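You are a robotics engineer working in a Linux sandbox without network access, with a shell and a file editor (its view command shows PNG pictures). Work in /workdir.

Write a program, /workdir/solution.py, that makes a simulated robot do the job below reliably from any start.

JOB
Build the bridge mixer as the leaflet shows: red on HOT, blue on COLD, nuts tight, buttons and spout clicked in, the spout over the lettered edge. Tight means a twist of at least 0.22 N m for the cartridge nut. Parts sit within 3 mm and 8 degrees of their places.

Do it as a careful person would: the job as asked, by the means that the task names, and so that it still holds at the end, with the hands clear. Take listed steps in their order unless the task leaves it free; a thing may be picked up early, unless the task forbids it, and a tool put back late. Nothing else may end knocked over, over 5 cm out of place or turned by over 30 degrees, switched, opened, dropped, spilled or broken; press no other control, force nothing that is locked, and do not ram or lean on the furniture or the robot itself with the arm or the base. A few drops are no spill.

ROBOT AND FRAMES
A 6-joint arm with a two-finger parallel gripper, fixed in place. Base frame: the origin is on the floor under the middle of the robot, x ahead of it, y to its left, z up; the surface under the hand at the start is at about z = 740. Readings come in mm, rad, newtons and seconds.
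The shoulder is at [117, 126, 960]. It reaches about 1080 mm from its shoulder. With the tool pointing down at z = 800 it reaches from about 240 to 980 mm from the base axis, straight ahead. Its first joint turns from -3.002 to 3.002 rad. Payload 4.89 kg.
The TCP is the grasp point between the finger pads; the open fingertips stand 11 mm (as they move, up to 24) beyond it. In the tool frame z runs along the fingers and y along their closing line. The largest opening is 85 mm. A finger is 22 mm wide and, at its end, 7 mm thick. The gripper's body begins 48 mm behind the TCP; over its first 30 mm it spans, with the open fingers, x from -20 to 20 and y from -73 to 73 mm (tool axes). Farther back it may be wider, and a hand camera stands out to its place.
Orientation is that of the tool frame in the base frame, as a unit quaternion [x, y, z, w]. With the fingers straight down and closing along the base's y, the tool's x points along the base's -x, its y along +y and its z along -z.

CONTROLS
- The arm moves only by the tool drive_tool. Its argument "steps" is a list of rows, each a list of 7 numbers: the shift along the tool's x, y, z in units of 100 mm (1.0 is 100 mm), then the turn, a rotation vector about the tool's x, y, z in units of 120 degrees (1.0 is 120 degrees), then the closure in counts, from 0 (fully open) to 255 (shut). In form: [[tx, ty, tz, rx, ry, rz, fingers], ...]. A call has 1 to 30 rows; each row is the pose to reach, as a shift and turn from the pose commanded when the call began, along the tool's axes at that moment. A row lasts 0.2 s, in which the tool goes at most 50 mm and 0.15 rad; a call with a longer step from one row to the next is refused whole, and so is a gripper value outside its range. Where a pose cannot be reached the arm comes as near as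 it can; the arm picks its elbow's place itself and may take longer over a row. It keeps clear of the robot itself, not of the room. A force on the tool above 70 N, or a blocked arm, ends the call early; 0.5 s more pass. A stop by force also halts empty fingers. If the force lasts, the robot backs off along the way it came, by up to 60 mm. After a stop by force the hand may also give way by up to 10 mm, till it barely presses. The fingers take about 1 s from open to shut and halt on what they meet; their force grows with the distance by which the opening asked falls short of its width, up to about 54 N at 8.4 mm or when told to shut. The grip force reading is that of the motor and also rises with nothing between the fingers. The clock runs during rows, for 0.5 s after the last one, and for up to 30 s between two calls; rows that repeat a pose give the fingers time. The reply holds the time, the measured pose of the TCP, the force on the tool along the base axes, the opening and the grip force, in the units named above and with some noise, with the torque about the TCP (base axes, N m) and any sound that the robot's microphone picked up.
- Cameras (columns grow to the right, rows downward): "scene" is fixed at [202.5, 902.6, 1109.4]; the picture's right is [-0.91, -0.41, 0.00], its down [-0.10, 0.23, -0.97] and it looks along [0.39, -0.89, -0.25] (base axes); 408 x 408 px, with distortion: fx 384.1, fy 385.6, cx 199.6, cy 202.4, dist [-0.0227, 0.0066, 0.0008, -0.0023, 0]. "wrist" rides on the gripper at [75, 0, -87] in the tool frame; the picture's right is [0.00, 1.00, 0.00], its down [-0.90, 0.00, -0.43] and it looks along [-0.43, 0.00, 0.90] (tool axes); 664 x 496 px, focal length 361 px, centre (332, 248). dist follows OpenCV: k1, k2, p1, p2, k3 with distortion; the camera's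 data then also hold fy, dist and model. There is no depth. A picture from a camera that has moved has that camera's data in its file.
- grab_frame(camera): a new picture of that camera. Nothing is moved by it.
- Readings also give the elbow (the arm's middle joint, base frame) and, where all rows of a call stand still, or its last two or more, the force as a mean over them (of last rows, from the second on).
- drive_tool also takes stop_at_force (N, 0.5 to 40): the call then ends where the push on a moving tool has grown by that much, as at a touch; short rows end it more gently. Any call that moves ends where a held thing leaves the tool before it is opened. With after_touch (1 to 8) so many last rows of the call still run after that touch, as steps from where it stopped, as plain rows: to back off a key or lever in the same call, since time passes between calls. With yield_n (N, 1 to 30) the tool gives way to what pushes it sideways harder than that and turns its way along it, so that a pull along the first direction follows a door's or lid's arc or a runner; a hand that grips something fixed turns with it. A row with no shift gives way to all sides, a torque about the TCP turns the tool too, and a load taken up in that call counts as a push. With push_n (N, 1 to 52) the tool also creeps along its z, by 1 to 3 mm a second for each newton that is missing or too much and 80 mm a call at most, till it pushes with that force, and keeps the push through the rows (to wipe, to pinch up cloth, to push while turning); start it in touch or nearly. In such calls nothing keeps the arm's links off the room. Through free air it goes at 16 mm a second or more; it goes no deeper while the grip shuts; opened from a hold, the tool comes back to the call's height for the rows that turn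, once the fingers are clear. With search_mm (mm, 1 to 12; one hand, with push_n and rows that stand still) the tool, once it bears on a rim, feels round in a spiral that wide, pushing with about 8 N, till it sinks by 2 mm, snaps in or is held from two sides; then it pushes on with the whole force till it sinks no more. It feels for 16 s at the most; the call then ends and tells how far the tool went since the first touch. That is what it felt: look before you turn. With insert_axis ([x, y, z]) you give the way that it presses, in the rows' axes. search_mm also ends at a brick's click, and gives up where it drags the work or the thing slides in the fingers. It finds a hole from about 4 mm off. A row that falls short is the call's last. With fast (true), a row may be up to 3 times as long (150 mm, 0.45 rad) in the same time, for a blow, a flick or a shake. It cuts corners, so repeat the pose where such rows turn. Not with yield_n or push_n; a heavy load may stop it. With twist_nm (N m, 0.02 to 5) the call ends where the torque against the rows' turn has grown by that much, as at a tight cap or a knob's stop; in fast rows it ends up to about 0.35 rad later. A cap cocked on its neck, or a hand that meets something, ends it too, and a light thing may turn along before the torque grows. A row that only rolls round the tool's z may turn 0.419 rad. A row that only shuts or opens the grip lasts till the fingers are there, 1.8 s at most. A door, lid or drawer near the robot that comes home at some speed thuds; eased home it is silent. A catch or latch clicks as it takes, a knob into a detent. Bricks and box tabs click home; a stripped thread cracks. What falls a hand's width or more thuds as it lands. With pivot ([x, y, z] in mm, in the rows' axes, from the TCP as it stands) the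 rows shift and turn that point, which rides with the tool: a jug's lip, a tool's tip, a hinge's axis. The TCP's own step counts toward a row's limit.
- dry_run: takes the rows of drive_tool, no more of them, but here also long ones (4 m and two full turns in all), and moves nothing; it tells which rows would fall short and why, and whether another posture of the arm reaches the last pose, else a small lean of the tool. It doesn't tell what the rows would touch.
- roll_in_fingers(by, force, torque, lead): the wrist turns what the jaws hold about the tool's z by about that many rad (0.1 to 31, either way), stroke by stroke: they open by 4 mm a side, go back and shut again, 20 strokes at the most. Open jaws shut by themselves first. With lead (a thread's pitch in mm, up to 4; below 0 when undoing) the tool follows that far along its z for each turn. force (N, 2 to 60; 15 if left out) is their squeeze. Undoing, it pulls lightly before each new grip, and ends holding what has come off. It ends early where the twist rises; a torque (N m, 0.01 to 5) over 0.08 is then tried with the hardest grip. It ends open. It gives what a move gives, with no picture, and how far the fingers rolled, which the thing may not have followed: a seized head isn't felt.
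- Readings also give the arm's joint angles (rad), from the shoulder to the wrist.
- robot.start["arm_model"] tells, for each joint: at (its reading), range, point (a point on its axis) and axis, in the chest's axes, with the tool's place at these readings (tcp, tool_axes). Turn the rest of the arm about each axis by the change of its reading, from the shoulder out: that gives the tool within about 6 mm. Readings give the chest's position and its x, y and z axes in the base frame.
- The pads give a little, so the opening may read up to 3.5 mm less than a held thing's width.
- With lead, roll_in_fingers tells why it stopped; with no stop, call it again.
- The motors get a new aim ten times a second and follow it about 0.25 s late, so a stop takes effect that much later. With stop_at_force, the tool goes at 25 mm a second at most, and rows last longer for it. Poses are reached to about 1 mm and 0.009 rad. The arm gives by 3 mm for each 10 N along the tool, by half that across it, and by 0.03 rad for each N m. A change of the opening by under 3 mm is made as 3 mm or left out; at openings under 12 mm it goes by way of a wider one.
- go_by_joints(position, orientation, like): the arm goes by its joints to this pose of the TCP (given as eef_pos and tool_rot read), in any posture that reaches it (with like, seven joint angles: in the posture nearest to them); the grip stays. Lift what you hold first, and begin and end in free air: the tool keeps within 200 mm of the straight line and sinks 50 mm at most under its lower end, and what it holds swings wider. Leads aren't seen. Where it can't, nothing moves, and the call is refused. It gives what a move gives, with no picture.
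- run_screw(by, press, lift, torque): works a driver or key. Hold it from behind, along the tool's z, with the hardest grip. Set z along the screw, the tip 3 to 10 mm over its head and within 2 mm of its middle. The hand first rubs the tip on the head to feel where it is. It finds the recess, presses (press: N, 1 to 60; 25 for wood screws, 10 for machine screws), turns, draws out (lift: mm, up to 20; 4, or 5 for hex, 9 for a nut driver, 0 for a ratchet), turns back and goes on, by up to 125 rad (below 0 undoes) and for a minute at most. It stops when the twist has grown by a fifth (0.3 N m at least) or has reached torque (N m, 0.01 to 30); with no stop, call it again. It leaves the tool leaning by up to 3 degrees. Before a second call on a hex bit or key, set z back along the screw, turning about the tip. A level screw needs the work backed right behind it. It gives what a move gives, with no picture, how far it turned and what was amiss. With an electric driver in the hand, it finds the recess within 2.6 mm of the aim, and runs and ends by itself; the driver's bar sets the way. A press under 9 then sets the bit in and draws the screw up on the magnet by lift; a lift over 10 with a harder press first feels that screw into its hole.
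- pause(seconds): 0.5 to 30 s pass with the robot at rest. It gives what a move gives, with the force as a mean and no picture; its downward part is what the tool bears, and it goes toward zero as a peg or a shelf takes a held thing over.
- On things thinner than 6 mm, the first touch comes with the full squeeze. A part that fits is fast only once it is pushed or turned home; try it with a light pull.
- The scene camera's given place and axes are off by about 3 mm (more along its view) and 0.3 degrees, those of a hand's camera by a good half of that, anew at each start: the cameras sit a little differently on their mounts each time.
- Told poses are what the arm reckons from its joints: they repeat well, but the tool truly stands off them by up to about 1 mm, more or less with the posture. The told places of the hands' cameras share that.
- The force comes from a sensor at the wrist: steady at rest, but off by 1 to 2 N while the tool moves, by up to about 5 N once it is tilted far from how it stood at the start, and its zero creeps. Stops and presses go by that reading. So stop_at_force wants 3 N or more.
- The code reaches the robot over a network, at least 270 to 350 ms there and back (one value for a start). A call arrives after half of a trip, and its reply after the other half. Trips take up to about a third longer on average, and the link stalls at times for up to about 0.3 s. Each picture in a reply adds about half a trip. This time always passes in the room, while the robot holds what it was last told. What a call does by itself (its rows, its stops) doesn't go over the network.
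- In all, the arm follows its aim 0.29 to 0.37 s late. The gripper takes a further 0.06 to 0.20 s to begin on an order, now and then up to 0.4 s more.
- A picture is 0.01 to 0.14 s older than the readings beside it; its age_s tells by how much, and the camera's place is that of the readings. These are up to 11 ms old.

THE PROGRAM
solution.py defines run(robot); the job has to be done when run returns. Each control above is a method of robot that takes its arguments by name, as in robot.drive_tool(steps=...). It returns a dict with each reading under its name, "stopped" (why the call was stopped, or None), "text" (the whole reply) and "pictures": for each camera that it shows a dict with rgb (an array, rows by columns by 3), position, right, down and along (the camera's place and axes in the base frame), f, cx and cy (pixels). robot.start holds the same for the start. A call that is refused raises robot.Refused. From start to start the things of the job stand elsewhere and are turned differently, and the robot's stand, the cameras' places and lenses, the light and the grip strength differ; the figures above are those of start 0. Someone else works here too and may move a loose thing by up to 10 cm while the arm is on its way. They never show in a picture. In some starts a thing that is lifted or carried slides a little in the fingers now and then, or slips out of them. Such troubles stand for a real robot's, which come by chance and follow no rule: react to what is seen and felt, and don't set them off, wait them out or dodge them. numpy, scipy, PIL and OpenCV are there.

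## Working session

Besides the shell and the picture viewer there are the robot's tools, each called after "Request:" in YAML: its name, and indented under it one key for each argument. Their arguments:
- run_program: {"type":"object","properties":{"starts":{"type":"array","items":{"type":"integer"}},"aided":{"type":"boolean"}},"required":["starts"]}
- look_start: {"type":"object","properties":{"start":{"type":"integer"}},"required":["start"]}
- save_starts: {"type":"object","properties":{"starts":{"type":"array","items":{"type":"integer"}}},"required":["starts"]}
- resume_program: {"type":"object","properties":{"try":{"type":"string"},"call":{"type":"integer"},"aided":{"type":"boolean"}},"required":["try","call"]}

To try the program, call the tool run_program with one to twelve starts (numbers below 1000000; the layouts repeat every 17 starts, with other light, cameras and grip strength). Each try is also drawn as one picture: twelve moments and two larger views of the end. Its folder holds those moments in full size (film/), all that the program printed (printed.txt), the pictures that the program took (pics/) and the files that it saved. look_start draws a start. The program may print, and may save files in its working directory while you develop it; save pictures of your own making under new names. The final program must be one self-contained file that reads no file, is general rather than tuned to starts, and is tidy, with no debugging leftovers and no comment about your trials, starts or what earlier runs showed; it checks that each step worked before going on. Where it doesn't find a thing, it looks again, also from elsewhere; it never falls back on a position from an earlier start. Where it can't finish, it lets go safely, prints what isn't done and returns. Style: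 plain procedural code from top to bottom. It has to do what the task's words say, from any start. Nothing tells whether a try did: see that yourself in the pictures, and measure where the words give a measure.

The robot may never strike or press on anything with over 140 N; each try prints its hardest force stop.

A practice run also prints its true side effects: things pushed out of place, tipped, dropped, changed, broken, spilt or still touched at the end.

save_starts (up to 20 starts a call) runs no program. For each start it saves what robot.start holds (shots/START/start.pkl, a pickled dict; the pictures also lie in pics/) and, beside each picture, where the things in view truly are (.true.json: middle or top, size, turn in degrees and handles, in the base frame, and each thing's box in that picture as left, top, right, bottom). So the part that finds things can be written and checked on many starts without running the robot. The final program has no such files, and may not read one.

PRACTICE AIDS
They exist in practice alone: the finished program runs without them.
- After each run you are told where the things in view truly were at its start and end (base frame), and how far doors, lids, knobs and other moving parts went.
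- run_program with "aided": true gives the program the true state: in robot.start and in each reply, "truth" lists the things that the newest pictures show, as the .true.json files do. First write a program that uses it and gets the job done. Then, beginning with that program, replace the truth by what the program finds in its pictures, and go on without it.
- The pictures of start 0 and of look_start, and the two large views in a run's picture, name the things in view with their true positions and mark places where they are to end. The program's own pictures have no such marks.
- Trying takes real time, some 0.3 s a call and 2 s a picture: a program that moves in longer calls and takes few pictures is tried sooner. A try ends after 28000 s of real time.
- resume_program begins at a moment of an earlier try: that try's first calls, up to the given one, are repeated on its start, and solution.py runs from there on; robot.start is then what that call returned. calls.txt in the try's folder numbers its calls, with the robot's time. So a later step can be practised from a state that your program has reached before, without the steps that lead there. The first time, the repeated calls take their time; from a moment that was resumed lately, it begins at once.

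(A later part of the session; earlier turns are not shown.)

```bash
cd /workdir && cat dev/p5_look.py
```

```text
# ---------------------------------------------------------------- looking around

BOARD_TOP = 752.0


def require(condition, trouble):
    if not condition:
        raise RuntimeError(trouble)


def travel(goal):
    stops = route_to(goal)
    require(stops, "there is no clear way")
    stopped = go(*stops, brisk=not scene.held)
    require(not stopped, stopped)


def stand(target, distance, pixel, yaw=0):
    """A clear pose within reach from which the target shows at this pixel; None if there is none."""
    obstacles, boxes = surroundings(), solid_hand(arm.width)
    heading = np.arctan2(*(target - arm.shoulder)[1::-1])
    for farther, turned, lean in product((1, 1.15, 1.35, 1.6), (yaw, yaw - 0.6, yaw + 0.6), (0, 12, 24, 36, -15)):
        rotation = turn(Z, heading) @ turn(Y, -np.radians(lean)) @ turn(Z, turned) @ DOWN
        tool = viewpoint(target, distance * farther, pixel, rotation)
        if within_reach(tool, 3) and room(tool, boxes, obstacles) > 18:
            return tool
    return None


def views_of(shots):
    """Pictures for those of the (target, distance, pixel, yaw) shots that can be taken. A hand that is hemmed in backs out first."""
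    if not route_to(arm.aim):
        go(drawn_in(backed(arm.aim, 40)), stop_at_force=8)
    views = []
    for shot in shots:
        tool = stand(*shot)
        if tool is not None and route_to(tool):
            travel(tool)
            views.append(look())
    require(views, "there is no place to look from")
    return views


def blobs(view, colour):
    _, _, sizes, centres = cv2.connectedComponentsWithStats(((view.colours == colour) & view.free).astype(np.uint8))
    return centres[1:][sizes[1:, 4] >= 12]


def spot_base(view, height, leeway=0.01):
    """The mixer's base on a board at about this height, found by its red and blue dots; None if it does not show."""
    model, fits = scene.shapes["base"], [(FAIR_FIT, None)]
    for hot, cold in product(*(on_plane(view, blobs(view, colour), height + PLATE) for colour in (RED, BLUE))):
        if abs(np.linalg.norm(hot - cold) - 2 * SPACING) < 12:
            rotation = turn(Z, np.arctan2(*(cold - hot)[:2] * [1, -1]))
            guess = pose((hot + cold) / 2 - rotation @ (DOT_X, 0, PLATE), rotation)
            where = refine(model, guess, [view], slack=(8, 8, leeway, *LEVEL, 0.1))
            fits.append((match(model, where, [view])[0], where))
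    return max(fits, key=lambda fit: fit[0])[1]


def finger_equation(views):
    """What the fingers tell of the camera's mount: they must show as mirror images about the TCP. In calibrate's form."""
    view, tip = views[-1], apply(arm.tool, (finger_reach(arm.width) - 5) * Z)
    (column, row), depth = project(view, tip)
    band = np.median([other.tone[round(row) - 25:round(row) + 25].mean(2) for other in views], 0)
    symmetry = sum(np.convolve(slope, -slope) for slope in np.diff(band))
    near = round(2 * column) + np.arange(-40, 40)
    slope = X * view.focal / depth
    factors = np.r_[np.zeros(6), -slope, np.cross(slope, apply(np.linalg.inv(view.camera), tip))]
    return factors[None], [(near[symmetry[near].argmax()] + 1) / 2 - column], [1000]


def calibrate(views):
    """Fit the base's pose and the error of the camera's mount together, to views from several sides."""
    prior, gone = np.diag(np.array([10, 10, 10, *LEVEL, 0.1, 2, 2, 2, 0.005, 0.005, 0.005]) ** -2.0), np.zeros(12)
    for reach in (12, 10, 8, 6, 4, 3, 2, 2):
        equations = [finger_equation(views)]
        for view in views:
            points, slopes, offsets, weights = edge_equations(scene.shapes["base"], scene.base, view, reach)
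            axes, eye = view.camera[:3, :3], view.camera[:3, 3]
            rows = np.c_[slopes, np.cross(points - scene.base[:3, 3], slopes), -slopes @ axes, np.cross(eye - points, slopes) @ axes]
            equations.append((rows, offsets, weights))
        step = solve(*map(np.concatenate, zip(*equations)), prior, -gone, reach)
        scene.base, gone = nudged(scene.base, step[:6], scene.base[:3, 3]), gone + step
        correction = pose(step[6:9], turn(step[9:], 1))
        arm.mount_error = arm.mount_error @ correction
        for view in views:
            view.camera = view.camera @ correction


def fit_leaflet(views, shifts, reaches):
    """Move the leaflet's stand to where it fits the views best, trying it at these shifts."""
    stand_ = scene.fixed[-1]
    fits = [refine(stand_.model, stand_.where @ pose(shift), views, reaches, (9, 9, 0.01, *LEVEL, 0.1)) for shift in shifts]
    stand_.where = max(fits, key=lambda where: match(stand_.model, where, views)[0])


def find_mixer():
    """Find the base and what stands fixed round it, and calibrate the camera on it."""
    for spot in ((700, 50), (650, -200), (650, 300), (500, 50), (700, 50)):
        go(viewpoint(np.array([*spot, BOARD_TOP + 18]), 470, (0, -0.25), DOWN), brisk=True)
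        scene.base = spot_base(look(), BOARD_TOP, 8)
        if scene.base is not None:
            break
    require(scene.base is not None, "the mixer's base is not to be seen")
    views = []
    for yaw, lean, distance, aside in ((2.1, 0, 250, 0), (1, 25, 270, 0), (0, 0, 300, 0), (0, -15, 240, 0), (-1, 25, 270, 0),
                                       (-2.1, 0, 250, 0), (0, 0, 380, 0.6), (0, 0, 420, 0), (0, 0, 380, -0.6)):
        rotation = turn(Z, yaw) @ turn(Y, -np.radians(lean)) @ DOWN
        stopped = go(drawn_in(viewpoint(apply(scene.base, 60 * Z), distance, (aside, -0.2), rotation)), brisk=True)
        require(not stopped, stopped)
        views.append(look())
    calibrate(views)
    require(match(scene.shapes["base"], scene.base, views)[0] > FAIR_FIT, "the mixer's base cannot be measured")
    scene.fixed = [thing("base", scene.base)] + [thing("holder", scene.base @ where, model) for model, where in holders()]
    scene.fixed.append(thing("leaflet", scene.base @ pose((240, 0, TABLE))))
    fit_leaflet(views, grid((-10, 10), np.arange(-72, 73, 12), (0,)), (14, 10, 6, 4, 2))
    note("base", scene.base[:3, 3], "mount", arm.mount_error[:3, 3], "leaflet", scene.fixed[-1].where[:3, 3])


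def follow_mixer():
    """Look whether the board has been pushed; if so, all that stands on it has gone along."""
    model = scene.shapes["base"]
    views = views_of([(apply(scene.base, (-30, 0, 40)), 330, (0, -0.25), 0)])
    fits = [refine(model, where, views, (14, 10, 6, 4, 2, 2), (9, 9, 0.01, *LEVEL, 0.1))
            for where in (scene.base, spot_base(views[0], scene.base[2, 3])) if where is not None]
    base = max(fits, key=lambda where: match(model, where, views)[0])
    note("follow", match(model, base, views)[0], match(model, scene.base, views)[0], base[:3, 3] - scene.base[:3, 3], len(fits))
    if match(model, base, views)[0] > max(FAIR_FIT, 1.5 * match(model, scene.base, views)[0]):
        for item in scene.fixed[:-1] + scene.fitted + scene.loose:
            if floor_height(middle(item)) >= scene.base[2, 3]:
                item.where = base @ np.linalg.inv(scene.base) @ item.where
        scene.base = base


def loose_near(spot, distance):
    return [item for item in scene.loose if np.linalg.norm(middle(item) - spot) < item.model.radius + distance]


def survey(round_):
    """Look over the whole table for the parts that are not accounted for; later rounds look wider and from elsewhere."""
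    xs, ys = ((-150, 40, 220), np.arange(-420, 441, 215)) if round_ == 0 else ((-250, -95, 60, 220), np.arange(-560, 561, 224))
    spots = [apply(scene.base, (x, y, 0)) for row, x in enumerate(xs) for y in ys[::(-1) ** row]]
    views = views_of([(spot, 330, (0, -0.22), 0.8 * np.sin(2 * round_)) for spot in spots])
    fit_leaflet(views[-2 * len(ys):], grid((-8, -3, 3), np.arange(-12, 13, 3), (0,)), (4, 3, 2))
    area = apply(scene.base, (TABLE_X, 0, 0)), (300, 540) if round_ == 0 else TABLE_HALF
    take_stock(views, *area)
    if not any(map(missing, PARTS)):
        scene.clutter += [spot for _, spot, _ in suspects(views, *area) if not loose_near(spot, 15)]
    note_stock()


def search_round(spot):
    """Look for the parts that are not accounted for, near a spot."""
    spot = np.array([*spot[:2], floor_height(spot)])
    shots = [(spot + shift, 300, (0, -0.25), 0) for shift in grid((-45, 45), (-70, 70), (0,))[[0, 1, 3, 2]]]
    take_stock(views_of(shots), spot, (160, 170))
    note_stock()


def settled(item, where, views):
    """The better of a fit and of its like that rests squarely on the floor or in its holder: its quality and its pose."""
    model, thin = item.model, item.name == "lift rod"
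    if thin and min(np.linalg.norm(guess[:3, 3] - apply(scene.base, ROD_HOLDER)) for guess in (where, item.where)) < 10:
        return rod_in_holder(views)
    fit, up, hull = (quality(model, where, views), where), where[2, :3], apply(where, model.hull)
    lying = {"lift rod": unit(up * [1, 1, 0]) + 0.058 * Z, "spout": np.array([0.03, np.sign(up[1]), -0.084])}
    rest = max(Z, unit(lying.get(item.name, -Z)), key=lambda way: way @ up)
    on_level_floor = np.ptp(floor_height(hull)) == 0
    if rest @ up < 0.975 or hull[:, 2].min() > floor_height(where[:3, 3]) + 5 or (item.name == "spout" and not on_level_floor):
        return fit
    rotation = where[:3, :3] @ swing(rest, up)
    place = at_rest(model, rotation, apply(where, model.middle)[None])[0]
    if thin:
        rotations = [turn(Z, yaw) @ rotation for yaw in span(-0.15, 0.15, 0.015)]
        rough = scan(model, rotations, lambda turned: at_rest(model, turned, place[:2] + grid(*[span(-5, 5, 0.6)] * 2)), views, 2)[0]
        along = unit(rough[:3, 2] * [1, 1, 0])
        rested = max((shifted(rough, a * along + b * np.cross(Z, along)) for a, b in grid(range(-8, 9), (-0.6, 0, 0.6))),
                     key=lambda guess: quality(model, guess, views))
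    else:
        starts = [pose(place - rotation @ model.middle + end * (where[:3, 2] - rotation[:, 2]) * [1, 1, 0], rotation)
                  for end in (0, model.middle[2], -model.middle[2])]
        reaches = (9, 7, 5, 3, 2, 2) if item.name == "spout" else (3, 2, 2)
        rested = max((refine(model, start, views, reaches, (3, 3, 0.1, *LEVEL, 0.2)) for start in starts),
                     key=lambda guess: quality(model, guess, views))
    may_lean = not on_level_floor or (item.name == "spout" and rest is Z)
    rest_fit, enough = quality(model, rested, views), 0.5 if thin else 0.92 if may_lean else 0.78
    return (max(rest_fit, fit[0]), rested) if rest_fit > enough * fit[0] else fit


def squared(item, views):
    """A cartridge's pose, turned about its axis so that the square of its stem fits."""
    fits = [refine(item.model, item.where @ pose(rotation=turn(Z, spin)), views, (2, 2), (0.05, 0.05, 0.05, *LEVEL, 0.1), item.where[:3, :3])
            for spin in span(0, np.pi / 2, 0.13)]
    return max(fits, key=lambda where: match(item.model, where, views)[0])


def close_views(item):
    return views_of([(middle(item), 165 + 1.5 * item.model.radius, pixel, 0) for pixel in ((-0.33, -0.35), (0.33, -0.1))])


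def inspect(item):
    """Measure a loose part from near. Returns the views, or None if it is not there."""
    views = close_views(item)
    kept = polish(item.model, refine(item.model, item.where, views, (9, 7, 5, 4, 3, 2)), views, 8)
    fresh = hunt(item.name, apply(item.where, item.model.mark), views)
    fit, where = settled(item, max(kept, fresh, key=lambda entry: entry[0])[1], views)
    note_fit("inspect", item, where, kept[0], fresh[0], fit)
    if fit < fair_fit(item.name):
        return None
    item.where = where
    if "cartridge" in item.name:
        item.where = squared(item, views)
    if item.name in REVERSIBLE and tilt(where) > np.pi / 2:
        item.where = nudged(where, np.r_[0, 0, 0, np.pi * where[:3, 0]], middle(item))
    return views


def forget(item):
    for group in (scene.loose, scene.held, scene.fitted):
        group[:] = [other for other in group if other is not item]


def give_up_spot(item):
    """A part is not where it seemed to be: distrust that spot, and look round it."""
    forget(item)
    scene.clutter.append(middle(item))
    search_round(middle(item))


def check_neighbours(item):
    """Look whether the loose parts that seem to hem this one in are really there."""
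    for other in loose_near(middle(item), 90):
        if other is not item and not inspect(other):
            give_up_spot(other)


def locate(name, socket, round_):
    """The loose part of this kind that is nearest to the socket, freshly measured, and the views of it."""
    scene.loose[:] = [item for item in scene.loose if item.name != name or doubt(middle(item)) < 0.5]
    if not any(item.name == name for item in scene.loose):
        survey(round_)
    for _ in range(3):
        choice = [item for item in scene.loose if item.name == name]
        if not choice:
            break
        item = min(choice, key=lambda other: np.linalg.norm(middle(other) - socket[:3, 3]))
        views = inspect(item)
        if views:
            return item, views
        give_up_spot(item)
    raise RuntimeError("it is not to be seen")
```

```bash
cd /workdir && cat dev/p6_work.py
```

```text
# ---------------------------------------------------------------- carrying parts

def still_held(item):
    return arm.width > item.grip_width - 3.5


def approach(item, socket, views):
    """Bring the open hand before a part and measure it once more, choosing anew if that matters. Returns the grasp."""
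    for _ in range(3):
        grasp = choose_grasp(item, socket)
        if not grasp:
            check_neighbours(item)
            raise RuntimeError("it cannot be grasped where it is")
        note_grasp(item, grasp)
        arm.grip = closure(grasp.opening)
        travel(backed(item.where @ grasp.tool, BACK_OFF))
        near = [look()]
        where = settled(item, refine(item.model, item.where, views + near, (4, 3, 2, 2)), views + near)[1]
        by_hand = refine(item.model, where, near, (8, 6, 4, 3, 2), (1, 1, 0.01, *LEVEL, 1e-4), arm.tool[:3, :3])
        note("by hand", by_hand[:3, 3] - where[:3, 3], quality(item.model, where, near), quality(item.model, by_hand, near))
        where = max(where, by_hand, key=lambda guess: quality(item.model, guess, near))
        note_fit("near", item, where, quality(item.model, where, near), quality(item.model, item.where, views))
        if quality(item.model, where, near) < 0.6 * fair_fit(item.name):
            scene.missed.append(item.where @ grasp.tool)
            raise RuntimeError("it has been moved")
        shift, twist = apart(item.where @ grasp.tool, where @ grasp.tool)
        item.where = where
        if shift < 2 and twist < 0.08:
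            break
    return grasp


def pick(item, grasp):
    """Close the fingers on a part."""
    tool = item.where @ grasp.tool
    go(backed(tool, BACK_OFF - 8), tool, stop_at_force=6)
    short = apply(np.linalg.inv(arm.tool), tool[:3, 3])
    note("in", short, arm.reply["stopped"])
    if np.linalg.norm(short) < 3:
        set_grip(SHUT)
    note("width", arm.width, grasp.width)
    narrowest = 5 if grasp.plan == "shift" else grasp.width - 3.5
    if not narrowest < arm.width < grasp.width + (1.4 if grasp.plan == "fit" and "cartridge" in item.name else 3.5):
        empty = arm.width < 3
        scene.missed.append(tool)
        set_grip(closure(grasp.opening))
        go(backed(tool, BACK_OFF))
        if empty:
            give_up_spot(item)
        else:
            scene.clutter.append(middle(item))
        raise RuntimeError("the grasp missed")
    forget(item)
    item.in_hand, item.grip_width, item.taken_at = pose(short * [1, 0, 1]) @ np.linalg.inv(grasp.tool), arm.width, tool
    scene.held.append(item)


def lift(item):
    """Lift the held part off its place. One that leans in its holder is set upright first, lest it wedge and take the board along."""
    if item.name in TALL and tilt(item.where) < 0.15:
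        go(nudged(arm.aim, np.r_[0, 0, 0, rotvec(swing(item.where[:3, 2], Z))], apply(item.where, 12 * Z)))
    start = arm.aim
    stopped = go(shifted(start, 35 * Z), stop_at_force=14)
    note("lifted", arm.force, arm.width, stopped)
    require(still_held(item), "it slipped out")
    if stopped and arm.force[2] < -6:
        go(start)
        let_go(item)
        scene.missed.append(item.taken_at)
    require(not stopped, "it did not come up")


def check_hold(item):
    """Measure how the part sits in the fingers, where it may have slid. Returns the view."""
    view = look()
    require(still_held(item), "it slipped out")
    model, axes, centre = item.model, arm.tool[:3, :3], middle(item)
    firm = refine(model, item.where, [view], (3, 2, 2), (0.3, 0.1, 0.3, 0.003, 0.01, 0.01), axes)
    pivot, swivel = (arm.tool[:3, 3] + 15 * axes[:, 2], 0.94) if item.name in TALL else (centre, 0.4)
    rotations = [turn(axes[:, 1], angle) @ item.where[:3, :3] for angle in span(-swivel, swivel, 0.09)]
    slides, lever = grid(span(-6, 6, 1), (0,), span(-6, 12, 1)) @ axes.T, (centre - pivot) @ item.where[:3, :3]
    guesses = scan(model, rotations, lambda rotation: pivot + rotation @ lever + slides, [view], 0.8)
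    guesses = guesses[:3] + [shifted(item.where, -drop * Z) for drop in (0, 2, 4, 6, 9, 12)]
    slid = [refine(model, where, [view], (4, 3, 2, 2), (1, 0.1, 1, 0.003, 0.05, 0.03), axes) for where in guesses]
    if item.name == "spout":
        guesses += [nudged(item.where, np.r_[0, 0, 0, axis * angle], arm.tool[:3, 3]) for axis in axes.T for angle in (-0.15, 0.15)]
        slid += [refine(model, where, [view], (24, 18, 12, 9, 7, 5, 4, 3, 2), (3, 1, 3, 0.1, 0.1, 0.1), axes) for where in guesses]

    def merit(where):
        shift, twist = apart(where, firm)
        handicap = 0 if where is firm else 0.2 + min(0.06 * shift + twist, 0.7)
        return quality(model, where, [view]) / (1 + handicap * (0.2 if item.name == "spout" else 1))
    note_hold(item, view, firm, max(slid, key=merit), merit)
    item.where = max([firm] + slid, key=merit)
    item.in_hand = np.linalg.inv(arm.tool) @ item.where
    return view


def tool_for(item, goal):
    return goal @ np.linalg.inv(item.in_hand)


def present_grasp(item):
    return SimpleNamespace(tool=np.linalg.inv(item.in_hand), width=item.grip_width)


def let_go(item):
    """Open the fingers and draw them back along themselves."""
    where = arm.tool @ item.in_hand
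    set_grip(closure(item.grip_width + 11))
    forget(item)
    item.where = where
    scene.loose.append(item)
    go(backed(arm.aim, BACK_OFF))


def set_down(item, goal):
    """Lower the held part until it touches down, and leave it there."""
    travel(tool_for(item, shifted(goal, 30 * Z)))
    tool = tool_for(item, goal)
    check_hold(item)
    if room(tool_for(item, goal), solid_hand(arm.width), surroundings()) > 0:
        tool = tool_for(item, goal)
    go(shifted(tool, 22 * Z), shifted(tool, -4 * Z), stop_at_force=4)
    note("set down", (arm.tool @ item.in_hand)[:3, 3] - goal[:3, 3], arm.reply["stopped"])
    let_go(item)


# ---------------------------------------------------------------- fitting parts

CLICK_FORCE, TIGHT = 50, 0.34


def foot(item):
    """Height of the held part's foot over the board."""
    return (arm.tool @ item.in_hand)[2, 3] - scene.base[2, 3]


def straight_down():
    """The direction of gravity along the tool's axes."""
    return [*map(float, -arm.aim[2, :3])]


def base_shift(views):
    """How far the base seems shifted in these views, as the arm is never just where it reckons; None if it does not show."""
    model = scene.shapes["base"]
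    fits = [refine(model, scene.base, views, reaches, (1, 1, 0.01, *LEVEL, 1e-3)) for reaches in ((4, 3, 2, 2), (9, 7, 5, 3, 2))]
    base = max(fits, key=lambda where: match(model, where, views)[0])
    note("base shift", base[:3, 3] - scene.base[:3, 3], match(model, base, views)[0])
    return base[:3, 3] - scene.base[:3, 3] if match(model, base, views)[0] > 0.25 else None


def line_up(item, goal):
    """Bring the held part over its socket, and measure both there. Returns where the part is to go."""
    kind = PARTS[item.name]
    height = (kind.top + HOVER - kind.release) * Z
    travel(tool_for(item, shifted(goal, height)))
    for _ in range(3):
        offset = base_shift([check_hold(item)])
        require(offset is not None, "the mixer has been moved")
        measured = shifted(goal, offset)
        hover = tool_for(item, shifted(measured, height))
        shift, twist = apart(arm.aim, hover)
        if shift < 3 and twist < 0.06:
            break
        require(placing(present_grasp(item), [(0, measured)], surroundings(), 0.1), "it slid too far in the fingers")
        require(not go(hover), "the hand was stopped over the mixer")
    return measured


def feel_for_opening(item, aim):
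    """Search round this aim for the opening. A rod would pivot in the fingers if it were dragged, so it is tapped about."""
    if item.name != "lift rod":
        drive([arm.aim] * 3, push_n=max(PARTS[item.name].push, 9), search_mm=3, insert_axis=straight_down())
        return
    closing = unit(aim[:3, 1] * [1, 1, 0])
    for across, along in ((2.8, 0), (-2.8, 0), (0, 2.5), (0, -2.5), (5, 0), (-5, 0), (3, 2.5), (-3, -2.5), (3, -2.5), (-3, 2.5)):
        over = shifted(aim, across * np.cross(closing, Z) + along * closing)
        if foot(item) > GUIDE_TOP - 6:
            go(shifted(arm.aim, (over[2, 3] - arm.aim[2, 3]) * Z), over)
            go(shifted(over, -14 * Z), stop_at_force=4)


def lower(item, goal):
    """Lower the held part into its socket, feeling for the opening if it bears on a rim."""
    kind = PARTS[item.name]
    above = tool_for(item, shifted(goal, (kind.top + 4 - kind.release) * Z))
    go(above, stop_at_force=6)
    note("above", (arm.tool[:3, 3] - above[:3, 3]))
    arm.aim = arm.tool
    go(above, stop_at_force=6)
    overtravel = 0 if kind.release - kind.seat > 10 else 2.5 + 0.3 * kind.push
    for _ in range(3):
        go(shifted(arm.aim, (tool_for(item, goal)[2, 3] - overtravel - arm.aim[2, 3]) * Z), stop_at_force=kind.push)
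        note("lowered", foot(item) - kind.release, (arm.tool @ item.in_hand)[:2, 3] - goal[:2, 3], arm.force, arm.reply["stopped"])
        if still_held(item) and foot(item) > kind.release + kind.slack:
            feel_for_opening(item, above)
            note("searched", foot(item) - kind.release, (arm.tool @ item.in_hand)[:2, 3] - goal[:2, 3])
        require(still_held(item), "it slipped out")
        require(item.name != "spout" or foot(item) > kind.release - overtravel + 1.2, "it missed its socket")
        if foot(item) < kind.release + kind.slack:
            return
    raise RuntimeError("it does not go in")


def click_home(item, socket):
    """Press a part home with the fingertips, harder step by step, until it clicks.

    They bear shut on a button's top. For the spout they come from behind, astride the lift rod, and bear on its collar
    while they hold its pipe against turning.
    """
    if item.name == "spout":
        width, rotation = 25, socket[:3, :3] @ turn(Y, 0.52) @ DOWN
        touch = pose(apply(socket, (NECK + 6) * Z) + rotation @ (11, 0, -finger_reach(width)), rotation)
        set_grip(closure(width))
        travel(backed(touch, 30))
    else:
        width, rotation = 0, swing(arm.aim[:3, 2], -Z) @ arm.aim[:3, :3]
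        touch = pose(apply(item.where, (0, 0, 13 + finger_reach(0))), rotation)
        go(backed(touch, 30))
        set_grip(SHUT)
    if go(shifted(touch, 3 * Z), shifted(touch, -7 * Z), stop_at_force=5):
        set_grip(SHUT)
        for force in (25, CLICK_FORCE, CLICK_FORCE):
            if not arm.clicked:
                drive([arm.aim] * 8, push_n=force, insert_axis=straight_down())
                note("pressed", arm.tool[:3, 3] - touch[:3, 3], arm.force, arm.clicked)
    go(arm.tool)
    set_grip(closure(width))
    go(shifted(touch, 3 * Z))
    go(backed(touch, BACK_OFF))


def rolled(centre, roll):
    """The upright tool pose at this point in which the last joint stands at this angle."""
    return pose(centre, turn(Z, posture(pose(centre, DOWN)).roll - roll) @ DOWN)


def twist(angle, step, **options):
    """Roll the tool about its axis, in rows of this step."""
    turns = np.linspace(0, angle, max(1, int(np.ceil(abs(angle) / step))) + 1)[1:]
    return drive([arm.aim @ pose(rotation=turn(Z, a)) for a in turns], **options)


def tighten(nut):
    """Run a nut down its three turns with a light grip, then tighten it slowly. Returns whether it got tight."""
    width = PARTS["nut"].holds[0].width
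    centre = np.array([*nut.where[:2, 3], scene.base[2, 3] + 69.5 + finger_reach(width)])
    arm.grip = closure(width + 10)
    blocked = go(rolled(centre + 30 * Z, arm.roll), rolled(centre, arm.roll), stop_at_force=8)
    quick, tight = 3, False
    for _ in range(0 if blocked else 12):
        twist(-ROLL_LIMIT - arm.roll, 0.41)
        go(rolled(centre, -ROLL_LIMIT))
        set_grip(closure(width - 3) if quick else SHUT)
        if quick:
            quick = 0 if twist(2 * ROLL_LIMIT, 0.41, twist_nm=0.15, push_n=4) else quick - 1
        else:
            tight = "torque" in (twist(1.79, 0.06, twist_nm=TIGHT, push_n=4) or "")
        note("stroke", quick, arm.roll + ROLL_LIMIT, arm.reply["torque"][2], arm.tool[:3, 3] - centre, arm.reply["finger_force"], arm.reply["stopped"])
        set_grip(closure(width + 10))
        if tight:
            break
    go(rolled(centre + 55 * Z, arm.roll))
    return tight


def limiter_is_in(socket):
    """Whether green shows down in the bore from straight above, and none above the neck."""
    for view in views_of([(apply(socket, NECK * Z), 170, (0, -0.47), 0)]):
        def greenness(radius, height):
            points = apply(socket, np.array(circle(radius, height))[:, :3])
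            red, green, blue = lookup(view.tone, project(view, points)[0]).T
            return green - (red + blue) / 2
        inside, outside = greenness(6, PARTS["limiter"].seat + 17), greenness(16, SHOULDER)
        note("green", np.percentile(inside, [10, 50, 90]) * 100, np.percentile(outside, [10, 50, 90]) * 100)
        return np.percentile(inside, 70) > np.median(outside) + 0.1
    return False


def along_socket(item, socket, views):
    """The best fit of a part along its socket's axis, where the tall ones have some play: its quality and its pose."""
    kind, rotation = PARTS[item.name], swing(item.where[:3, 2], Z) @ item.where[:3, :3]
    guesses = [pose(apply(socket, height * Z), rotation) for height in (*np.arange(kind.seat, kind.top + 3, 2), kind.seat - 2)]
    if item.name in TALL:
        plays = grid((0,), (0,), span(-0.2, 0.2, 0.015)) if item.name == "spout" else grid(*[span(-0.05, 0.05, 0.014)] * 2, (0,))
        guesses += [nudged(guesses[0], np.r_[0, 0, 0, play], apply(guesses[0], 15 * Z)) for play in plays]
    return best_guess(item.model, guesses, views, (0.3, 0.3, 0.3, 0.01, 0.01, 0.1))


def spout_from_above(item, socket):
    """Measure the spout in its socket from above, where its turn shows best. Returns the views."""
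    model, seat = item.model, apply(socket, PARTS["spout"].seat * Z)
    views = views_of([(apply(socket, (-BEND, 0, 150)), 200, (0, -0.35), 0)])
    rotations, shifts = [turn(Z, spin) for spin in span(0, 2 * np.pi, 0.04)], grid(span(-5, 5, 1), span(-5, 5, 1), (0,))
    guesses = scan(model, rotations, lambda rotation: seat + rotation @ model.middle + shifts, views, 1.2)
    fits = [refine(model, where, views, (8, 6, 4, 3, 2), (1, 1, 0.05, 0.005, 0.005, 0.1)) for where in guesses[:6]]
    note_fit("above", item, max(fits, key=lambda where: quality(model, where, views)), np.array([100 * quality(model, where, views) for where in fits]))
    item.where = max(fits, key=lambda where: quality(model, where, views))
    return views


def aim_spout(item, socket):
    """Swing the spout over the lettered edge while it is still loose in its socket, with the fingers astride its bend."""
    astride = pose((-55, 0, BEND_HEIGHT + BEND), DOWN)
    for _ in range(4):
        views = spout_from_above(item, socket)
        require(quality(item.model, item.where, views) > 0.2, "it does not stand in its socket")
        askew = rotvec(socket[:3, :3].T @ item.where[:3, :3])[2]
        note("askew", np.degrees(askew))
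        if abs(askew) < 0.06:
            return
        set_grip(closure(50))
        travel(backed(item.where @ astride, BACK_OFF))
        if not go(item.where @ astride, stop_at_force=5):
            set_grip(closure(21))
            go(*(nudged(arm.aim, np.r_[0, 0, 0, -angle * Z], socket[:3, 3]) for angle in np.linspace(0, askew, 5)[1:]), stop_at_force=8)
            note("swung", arm.force, arm.reply["stopped"])
            set_grip(closure(50))
        go(backed(arm.aim, BACK_OFF))
    raise RuntimeError("it does not point over the lettered edge")


def confirm(item, socket):
    """Whether a part is seen to sit in its place. One that does not show there at all counts as lost."""
    kind = PARTS[item.name]
    if item.name == "limiter":
        item.where = socket @ pose(kind.seat * Z)
        if limiter_is_in(socket):
            return True
        forget(item)
        return False
    views = [look()] + (spout_from_above(item, socket) if item.name == "spout" else [])
    for closer in (True, False):
        offset = base_shift(views)
        seen = socket if offset is None else shifted(socket, offset)
        fit, where = along_socket(item, seen, views)
        local = np.linalg.inv(seen) @ where
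        turned = np.arctan2(local[1, 0], local[0, 0]) * kind.turns
        askew = abs(np.arctan2(np.sin(turned), np.cos(turned))) / kind.turns if item.name in ("handle", "spout") else 0
        note_fit("sits", item, where, fit, local[:3, 3] - kind.seat * Z, np.degrees(tilt(local)), np.degrees(askew))
        if fit > 0.22 and np.linalg.norm(local[:3, 3] - kind.seat * Z) < 2.9 and max(tilt(local), askew) < 0.12:
            item.where = socket @ local
            return True
        if closer:
            views += close_views(item)
    item.where = where
    if fit <= 0.22:
        forget(item)
    return False


def fit_part(item, grasp, socket):
    """Put the held part in its place, and make it fast where it has to be."""
    goal = line_up(item, grasp.goal)
    arm.clicked = False
    lower(item, goal)
    let_go(item)
    fast = True
    if item.name == "nut":
        fast = tighten(item)
    elif (item.name == "spout" or "button" in item.name) and not arm.clicked:
        item.where = goal
        if item.name == "spout":
            aim_spout(item, socket)
        click_home(item, socket)
        fast = arm.clicked
    require(confirm(item, socket), "it does not sit in its place")
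    require(fast, "it is not fast")
    forget(item)
    scene.fitted.append(item)


# ---------------------------------------------------------------- the job

HOT, COLD, MIDDLE, GUIDE = (0, SPACING, 0), (0, -SPACING, 0), (0, 0, 0), (GUIDE_X, 0, 0)
STEPS = (("red cartridge", HOT), ("blue cartridge", COLD), ("nut", HOT), ("nut", COLD), ("shroud", HOT), ("shroud", COLD),
         ("handle", HOT), ("handle", COLD), ("red button", HOT), ("blue button", COLD),
         ("limiter", MIDDLE), ("ring", MIDDLE), ("lift rod", GUIDE), ("spout", MIDDLE))


def look_for_lost(item):
    """Look for a part that has slipped out; near its socket it may have dropped right onto that."""
    spot = middle(item)
    forget(item)
    set_grip(closure(50))
    if np.linalg.norm((spot - item.socket[:3, 3])[:2]) < 60:
        item.where = item.socket @ pose(PARTS[item.name].seat * Z)
        if item.name != "limiter":
            views = spout_from_above(item, item.socket) if item.name == "spout" else []
            fit, item.where = along_socket(item, item.socket, views + close_views(item))
            note_fit("in socket", item, item.where, fit)
            if fit > 1.3 * fair_fit(item.name):
                scene.loose.append(item)
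        elif limiter_is_in(item.socket):
            scene.fitted.append(item)
    if missing(item.name):
        search_round(spot)


def free_hand():
    """After a trouble, put down what is still held, or look for what was lost."""
    for item in list(scene.held):
        if still_held(item):
            go(shifted(arm.aim, np.clip(scene.base[2, 3] + STEM_TOP + 15 - lowest(arm.aim), 1, 80) * Z), stop_at_force=30)
        look()
        if still_held(item):
            grasp, obstacles = present_grasp(item), surroundings()
            found = placing(grasp, parking_poses(item, grasp, free_spots(item, obstacles)), obstacles, 1)
            set_down(item, found[1] if found else item.taken_at @ item.in_hand)
        else:
            look_for_lost(item)


def fetch(name, socket, attempt):
    """Take a part and fit it, or else set it down so that it can be taken for fitting."""
    item, views = locate(name, socket, attempt)
    item.socket = socket
    grasp = approach(item, socket, views)
    pick(item, grasp)
    lift(item)
    if grasp.plan == "fit":
        fit_part(item, grasp, socket)
    else:
        set_down(item, grasp.goal)


def do_step(name, place):
    """Get one part into its place, trying again after a trouble. Returns whether it is done."""
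    troubled, before = False, len(scene.fitted)
    for attempt in range(1, 14):
        try:
            if troubled:
                free_hand()
                follow_mixer()
            troubled = False
            if len(scene.fitted) == before:
                fetch(name, scene.base @ pose(place), attempt)
        except (RuntimeError, arm.robot.Refused) as trouble:
            print(f"{name}: {trouble}")
            troubled = True
            note("TROUBLE", trouble)
        if len(scene.fitted) > before:
            return True
    return False


def stand_clear():
    """Put down whatever is still held, and lift the open hand away."""
    try:
        free_hand()
    except RuntimeError:
        for item in list(scene.held):
            go(shifted(arm.aim, (scene.base[2, 3] + TABLE - lowest(arm.aim)) * Z), stop_at_force=4)
            let_go(item)
    go(drawn_in(shifted(arm.aim, max(BOARD_TOP + 280 - arm.aim[2, 3], 1) * Z)))
    set_grip(OPEN)


def run(robot):
    start_arm(robot)
    vars(scene).update(shapes=build_shapes(), base=None, fixed=[], loose=[], fitted=[], held=[], clutter=[], missed=[])
    left = list(STEPS)
    try:
        find_mixer()
        survey(0)
    except RuntimeError as trouble:
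        print(f"looking round: {trouble}")
    while scene.fixed and left and do_step(*left[0]):
        note("===== done", left[0][0])
        left.pop(0)
    stand_clear()
    print("Not done: " + ", ".join(name for name, _ in left) if left else "The mixer is built.")
    note_end()
```

```bash
cd /workdir && cat dev/p2b_search.py; cat dev/debug.py; cat /tmp/stress.py; cat dev/rp.py
```

```text
# ---------------------------------------------------------------- finding things

scene = SimpleNamespace()


def thing(name, where, model=None):
    return SimpleNamespace(name=name, where=where, model=model or scene.shapes[name])


def middle(item):
    return apply(item.where, item.model.middle)


def known_things():
    return scene.fixed + scene.fitted + scene.loose + scene.held


def floor_height(points):
    """Height of the table, the board or the mixer's plate under these points."""
    local = (points[..., :2] - scene.base[:2, 3]) @ scene.base[:2, :2]
    on_board = (abs(local - (BOARD_X, 0)) < BOARD_HALF).all(-1)
    on_plate = (abs(local) < PLATE_HALF).all(-1)
    return scene.base[2, 3] + TABLE * ~on_board + PLATE * on_plate


def at_rest(model, rotation, spots):
    """Where the middle of a shape comes to lie when it is lowered onto these spots."""
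    feet = (model.hull - model.middle) @ rotation.T
    feet = feet[feet[:, 2] < feet[:, 2].min() + 14]
    return np.c_[spots[:, :2], (floor_height(spots[:, None, :2] + feet[:, :2]) - feet[:, 2]).max(1)]


def rest_rotations(name):
    """The ways in which a part may stand, lean on an edge or lie."""
    radius, round_ = scene.shapes[name].radius, [0.0]
    if name == "spout":
        ways = [(0, span(0, 2 * np.pi, 0.1)), (86, (-np.pi / 2, np.pi / 2)), (96, (-np.pi / 2, np.pi / 2))]
    elif name == "handle":
        ways = [(angle, span(0, np.pi / 2, 0.26)) for angle in (0, 18, 31)]
    elif name == "lift rod" or "cartridge" in name:
        ways = [(0, round_), (85, round_), (97, round_)]
    else:
        ways = [(angle, round_) for angle in (0, 18, 32, 90, 140, 160, 180) if angle <= 90 or name not in REVERSIBLE]
    return [turn(Z, way) @ turn(Y, np.radians(angle)) @ turn(Z, spin - way * (angle < 45))
            for angle, spins in ways for spin in spins
            for way in span(0, 2 * np.pi, 8 / (radius * np.sin(np.radians(angle)) + 0.1))]


def blurred(image, view, spot, millimetres):
    """An image blurred by a length that is measured at the spot."""
    return cv2.GaussianBlur(image, (0, 0), millimetres * view.focal / max(project(view, spot)[1], 100))


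def clear_views(views, spot, radius, count=3):
    """The views that show a ball round the spot best: wholly, and from near."""
    def merit(view):
        pixels, depth = project(view, spot + radius * grid((-1, 0, 1), (-1, 0, 1), (0,)))
        return lookup(view.free, pixels).mean() ** 2 / np.linalg.norm(spot - view.camera[:3, 3])
    return sorted((view for view in views if lookup(view.free, project(view, spot)[0])), key=merit)[::-1][:count]


def scan(model, rotations, places_for, views, blur=1.8):
    """Slide a shape's outline over the edge fields; gives each rotation's best pose, the best first."""
    spot = places_for(rotations[0]).mean(0)
    fields, found = [blurred(view.field, view, spot, blur) for view in views], []
    for rotation in rotations:
        places = places_for(rotation)
        score, count, offset = np.zeros(len(places)), 20, rotation @ model.middle
        for view, field in zip(views, fields):
            _, pixels, normals = outline(model, pose(places.mean(0) - offset, rotation), view)
            keep = slice(None, None, 1 + len(pixels) // 130)
            shifts = project(view, places)[0] - project(view, places.mean(0))[0]
            score += (lookup(field, pixels[keep] + shifts[:, None]) * doubled(normals[keep])).sum((1, 2))
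            count += len(pixels[keep])
        found.append((score.max() / count, pose(places[score.argmax()] - offset, rotation)))
    return [where for _, where in sorted(found, key=lambda entry: -entry[0])]


def quality(model, where, views):
    """How well a pose explains the pictures; wrong colours count against it, and so does sinking into the floor."""
    edges, colours = match(model, where, views)
    hull = apply(where, model.hull[::3])
    sunk = (floor_height(hull[:, None] + grid((-3, 3), (-3, 3), (0,))).min(1) - hull[:, 2]).max()
    return edges * min(1, 0.4 + colours) / (1 + max(0, sunk - 4) / 8)


def polish(model, where, views, tries):
    """Shake a fit out of false edges, such as highlights and shadows; gives its quality and its pose."""
    dice, best = np.random.default_rng(tries), (quality(model, where, views), where)
    for _ in range(tries):
        step = dice.normal(size=6) * np.repeat([1.5, min(0.13, 6 / model.radius)], 3)
        trial = nudged(best[1], step, apply(best[1], dice.choice(model.skin)[:3]))
        trial = refine(model, trial, views, (5, 4, 3, 2))
        best = max(best, (quality(model, trial, views), trial), key=lambda fit: fit[0])
    return best


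def hunt(name, spot, views, standing=False):
    """The best fit of a part that rests near the spot: its quality and its pose."""
    model = scene.shapes[name]
    views = clear_views(views, spot, model.radius)
    spots = spot[:2] + grid(*[span(-16, 16, 2.6)] * 2) * (0.2 if standing else 1)

    def places_for(rotation):
        return at_rest(model, rotation, spots + (rotation @ (model.middle - model.mark))[:2])
    if not views:
        return 0, None
    rotations = [rotation for rotation in rest_rotations(name) if rotation[2, 2] > 0.999 or not standing]
    guesses = scan(model, rotations, places_for, views, 2.6 if name == "spout" else 1.8)
    first = guesses[:4] + [where for where in guesses[4:] if tilt(where) < 0.01][:1]
    tries = 10 if name == "spout" else 2
    fits = [polish(model, refine(model, where, views, (6, 4, 3, 2, 2)), views, tries) for where in first]
    if 0.6 * fair_fit(name) < max(fit for fit, _ in fits) < 1.4 * fair_fit(name):
        fits += [polish(model, refine(model, where, views, (6, 4, 3, 2)), views, 0) for where in guesses[4:24]]
    return polish(model, max(fits, key=lambda fit: fit[0])[1], views, 3 * tries)


def best_guess(model, guesses, views, slack):
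    """The best fit that the likeliest of these poses give when they are refined a little: its quality and its pose."""
    guesses = guesses[:1] + sorted(guesses[1:], key=lambda where: -quality(model, where, views))[:3]
    fits = [refine(model, where, views, (4, 3, 2, 2), slack) for where in guesses]
    return max(((quality(model, where, views), where) for where in fits), key=lambda fit: fit[0])


def rod_in_holder(views):
    """The best fit of the lift rod as it leans in its holder: its quality and its pose."""
    holder = min(scene.fixed, key=lambda item: np.linalg.norm(item.where[:3, 3] - apply(scene.base, ROD_HOLDER)))
    views = clear_views(views, apply(holder.where, 50 * Z), 25)
    if not views:
        return 0, None
    seat = refine(holder.model, holder.where, views, (4, 3, 2, 2), (1, 1, 0.01, *LEVEL, 1e-3))
    leans = sorted(grid(*[span(-0.09, 0.09, 0.014)] * 2, (0,)), key=np.linalg.norm)
    guesses = [nudged(seat, np.r_[0, 0, 0, lean], apply(seat, 12 * Z)) for lean in leans if np.linalg.norm(lean) < 0.09]
    return best_guess(scene.shapes["lift rod"], guesses, views, (0.3, 0.3, 0.7, 0.01, 0.01, 0.01))


def uncovered(view, things):
    """The part of a view that neither the hand nor these things take up. The bare top of the mixer's plate counts as free."""
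    free = view.free.copy()
    for item in things:
        pixels, depth = project(view, apply(item.where, item.model.cover))
        dots = np.ones(free.shape, np.uint8)
        pixels = np.rint(pixels[depth > 50]).astype(int)
        pixels = pixels[((pixels >= 0) & (pixels < free.shape[::-1])).all(1)]
        if len(pixels):
            dots[pixels[:, 1], pixels[:, 0]] = 0
            free &= cv2.distanceTransform(dots, cv2.DIST_L2, 3) > 5 * view.focal / max(np.median(depth), 100)
    return free


def doubt(spot):
    """How much counts against a spot for having looked like a part before, without being one."""
    return 0.25 * sum(np.linalg.norm((spot - other)[:2]) < 25 for other in scene.clutter)


def suspects(views, centre, half):
    """Spots in a rectangle where edges run every way and nothing known stands, with the colours there."""
    xs, ys = span(-half[0], half[0], 5), span(-half[1], half[1], 5)
    places = np.c_[centre[:2] + grid(xs, ys), np.zeros(len(xs) * len(ys))]
    places[:, 2] = floor_height(places) + 12
    total, weight = np.zeros((len(places), 5)), np.full(len(places), 1e-3)
    for view in views:
        free = uncovered(view, known_things())
        aim = on_plane(view, view.centre - (0, 80), scene.base[2, 3])[0]
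        field = view.field * free[..., None]
        layers = [blurred(np.linalg.norm(field, axis=2), view, aim, 9) - np.linalg.norm(blurred(field, view, aim, 9), axis=2)]
        layers += [blurred(((view.colours == colour) & free).astype(np.float32), view, aim, 9)
                   for colour in (BRASS, RED, BLUE, GREEN)]
        pixels, depth = project(view, places)
        share = lookup(free, pixels) * (300 / np.maximum(np.linalg.norm(places - view.camera[:3, 3], axis=1), 200)) ** 4
        total += share[:, None] * lookup(np.dstack(layers), pixels)
        weight += share
    maps = (total / (weight[:, None] + 0.15)).reshape(len(xs), len(ys), 5)
    found = []
    for colour in range(5):
        layer = ndimage.gaussian_filter(maps[..., colour], 1)
        peaks = (layer == ndimage.maximum_filter(layer, 7)) & (layer > (0.15 if colour == PLAIN else 0.05))
        found += [(colour, place, level - doubt(place)) for place, level in zip(places[peaks.ravel()], layer[peaks])]
    return sorted(found, key=lambda entry: -entry[2])


STOCK = {RED: ("red cartridge", "red button"), BLUE: ("blue cartridge", "blue button"), GREEN: ("limiter",),
         BRASS: ("nut", "nut", "spout"), PLAIN: ("handle", "handle", "shroud", "shroud", "ring", "lift rod")}
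FAIR_FIT = 0.3


def fair_fit(name):
    """The least quality at which a fit counts. The lift rod and the shroud mirror the floor and show little outline."""
    return {"lift rod": 0.21, "shroud": 0.26}.get(name, FAIR_FIT)


def missing(name):
    count = sum(names.count(name) for names in STOCK.values())
    return count - sum(item.name == name for item in scene.loose + scene.fitted + scene.held)


def overlaps(item, others):
    """Whether a thing would take up room that the others fill."""
    points = apply(item.where, item.model.skin[:, :3] - item.model.skin[:, 3:6])
    return any(filled(other.model, apply(np.linalg.inv(other.where), points)).mean() > 0.06
               or np.linalg.norm(middle(other) - middle(item)) < 14 for other in others)


def admit(fits):
    """Take the best of these (merit, quality, name, pose) fits for loose parts, as far as parts are missing."""
    for _, fit, name, where in sorted(fits, key=lambda entry: -entry[0]):
        if fit > fair_fit(name) and missing(name) and not overlaps(thing(name, where), known_things()):
            scene.loose.append(thing(name, where))


def take_stock(views, centre, half):
    """Find the parts that are not accounted for, within a rectangle that the views show."""
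    if missing("spout"):
        fit, where = hunt("spout", apply(scene.base, SPOUT_HOLDER), views, standing=True)
        if fit > FAIR_FIT and np.linalg.norm(where[:3, 3] - apply(scene.base, SPOUT_HOLDER)) < 6:
            scene.loose.append(thing("spout", where))
    if missing("lift rod"):
        fit, where = rod_in_holder(views)
        note("holder rod", fit)
        if fit > 0.8 * fair_fit("lift rod"):
            scene.loose.append(thing("lift rod", where))
    for colours in ((RED, BLUE, GREEN), (BRASS,), (PLAIN,)):
        wanted = {name for colour in colours for name in STOCK[colour] if missing(name)}
        spots = [entry for entry in suspects(views, centre, half) if entry[0] in colours] if wanted else []
        fits = []
        for colour, spot, level in spots[:3 + 2 * sum(map(missing, wanted))]:
            for name in sorted(wanted & set(STOCK[colour])):
                fit, where = hunt(name, spot, views)
                if fit > 0:
                    fits.append((fit + level / 2 - doubt(apply(where, scene.shapes[name].middle)) / 2, fit, name, where))
        admit(fits)




import pickle, time
DBG = SimpleNamespace(pics=[], truth=[], t0=time.time(), log=open('log.txt', 'w'), seen=set())
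TRUE_NAME = {'nut': 'cartridge nut', 'shroud': 'tap shroud', 'handle': 'cross handle', 'limiter': 'flow limiter', 'ring': 'spout ring', 'spout': 'swan-neck spout'}


def fmt(x):
    if isinstance(x, (float, np.floating)): return '%.2f' % x
    if isinstance(x, np.ndarray): return '(' + ' '.join('%.1f' % v for v in x.ravel()) + ')'
    return str(x).replace('\n', '|')[:400]


def note(*words):
    DBG.log.write('%4d p%d ' % (arm.reply['clock'], len(DBG.pics)) + ' '.join(map(fmt, words)) + '\n'); DBG.log.flush()


def note_reply(options):
    known = ('clock', 'eef', 'tool_rot', 'contact', 'torque', 'grip_w', 'finger_f', 'joint', 'elbow', 'chest', 'mean force', 'stopped in row', 'joints allow')
    extra = [l for l in arm.reply['text'].split('\n') if not l.startswith(known)]
    if extra: note('TEXT', extra)
    if arm.reply['stopped'] and not {'stop_at_force', 'twist_nm'} & set(options): note('STOP', arm.reply['stopped'], arm.tool[:3, 3])


def note_picture(picture, reply):
    t = reply.get('truth'); t = t['things'] if isinstance(t, dict) else t
    DBG.truth = t or []
    state = {k: [(i.name, i.where, getattr(i, 'in_hand', None)) for i in getattr(scene, k)] for k in ('fixed', 'loose', 'fitted', 'held')}
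    DBG.pics.append(dict(meta={k: v for k, v in picture.items() if k != 'rgb'}, jpg=cv2.imencode('.png', picture['rgb'])[1], tool=arm.tool, width=arm.width,
                         mount=arm.mount_error, base=scene.base, state=state, truth=DBG.truth))
    pickle.dump(DBG.pics[-1], open('v%03d.pkl' % len(DBG.pics), 'wb')); DBG.pics[-1] = None


def true_error(item, where):
    mid = apply(where, item.model.middle)
    c = [t for t in DBG.truth if t['name'] == TRUE_NAME.get(item.name, item.name)]
    if not c: return ''
    t = min(c, key=lambda t: np.linalg.norm(mid - t['centre']))
    yaw = (np.degrees(np.arctan2(where[1, 0], where[0, 0])) - t['yaw'] + 45) % 90 - 45
    return 'ERR%s tilt %d/%d' % (fmt(mid - t['centre']), np.degrees(tilt(where)), t['tilt']) + (' yaw%+d' % yaw if item.name == 'handle' or 'cart' in item.name else '')


def note_fit(tag, item, where, *more):
    note(tag, item.name, *more, 'moved', apply(where, item.model.middle) - middle(item), true_error(item, where))


def note_hold(item, view, firm, slid, merit):
    def rel(w):
        return fmt((apply(w, item.model.middle) - middle(item)) @ arm.tool[:3, :3]) + fmt(np.degrees(rotvec(w[:3, :3] @ item.where[:3, :3].T)) @ arm.tool[:3, :3]) + ' q%.2f' % quality(item.model, w, [view])
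    note('hold w%.1f' % arm.width, 'q%.2f' % quality(item.model, item.where, [view]), true_error(item, item.where), 'firm', rel(firm), 'slid', rel(slid), 'SLID' * int(merit(slid) > merit(firm)))


def note_grasp(item, grasp):
    tool = item.where @ grasp.tool
    note('grasp', 'direct' if grasp.plan == 'fit' else 'PARK-' + grasp.plan, 'w%d p%d l%d o%d' % (grasp.width, np.degrees(np.arccos(np.clip(-grasp.tool[2, 2], -1, 1))), np.degrees(np.arccos(np.clip(-tool[2, 2], -1, 1))), grasp.opening - grasp.width), middle(item))


def note_stock():
    note('stock missing', [n for n in PARTS if missing(n)], 'real %d' % (time.time() - DBG.t0))


def note_end():
    note('end real %d' % (time.time() - DBG.t0))


_survey, _n = survey, [0]
def survey(round_):
    _n[0] += 1
    require(_n[0] < 7, 'test: too many surveys')
    _survey(round_)
_line_up, _seen = line_up, set()
def line_up(item, goal):
    step = len(scene.fitted)
    dice = np.random.default_rng([step, int(abs(scene.base[0, 3]) * 1000)])
    if step not in _seen and dice.random() < 0.3:
        _seen.add(step)
        kind = PARTS[item.name]
        off = np.r_[dice.normal(size=2) * dice.choice([1, 15]), 0]
        travel(tool_for(item, shifted(goal, (kind.top + HOVER + 5 - kind.release) * Z + off)))
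        note('FORCED DROP', item.name, off)
        print('forced drop', item.name)
        set_grip(closure(item.grip_width + 12)); set_grip(SHUT)
    return _line_up(item, goal)
exec(open('/workdir/dev/ld.py').read())
scene.clutter=[]; scene.missed=[]; scene.shapes=build_shapes(); HOLD=holders()
def V(run,k,restore=True):
    d=pickle.load(open(f'/workdir/runs/{run}/v{k:03d}.pkl','rb')); p=dict(d['meta'],rgb=cv2.imdecode(d['jpg'],1))
    if restore:
        scene.base=d['base']; arm.shoulder=np.array([60,0,960.]); arm.tool=arm.aim=d['tool']; arm.width=d['width']; arm.mount_error=d['mount']
        for key,items in d['state'].items():
            out=[]; h=0
            for n,w,ih in items:
                it=thing(n,w,HOLD[h][0] if n=='holder' else None); h+=n=='holder'; it.in_hand=ih; out.append(it)
            setattr(scene,key,out)
    v=make_view(p,d['tool'],d['width'],d['mount']); v.truth=d['truth']; v.tool=d['tool']; return v
def crop(v,point,half=60,scale=4,items=()):
    return overlay(g,v,list(items),project(v,np.array(point,float))[0],half,scale)
```

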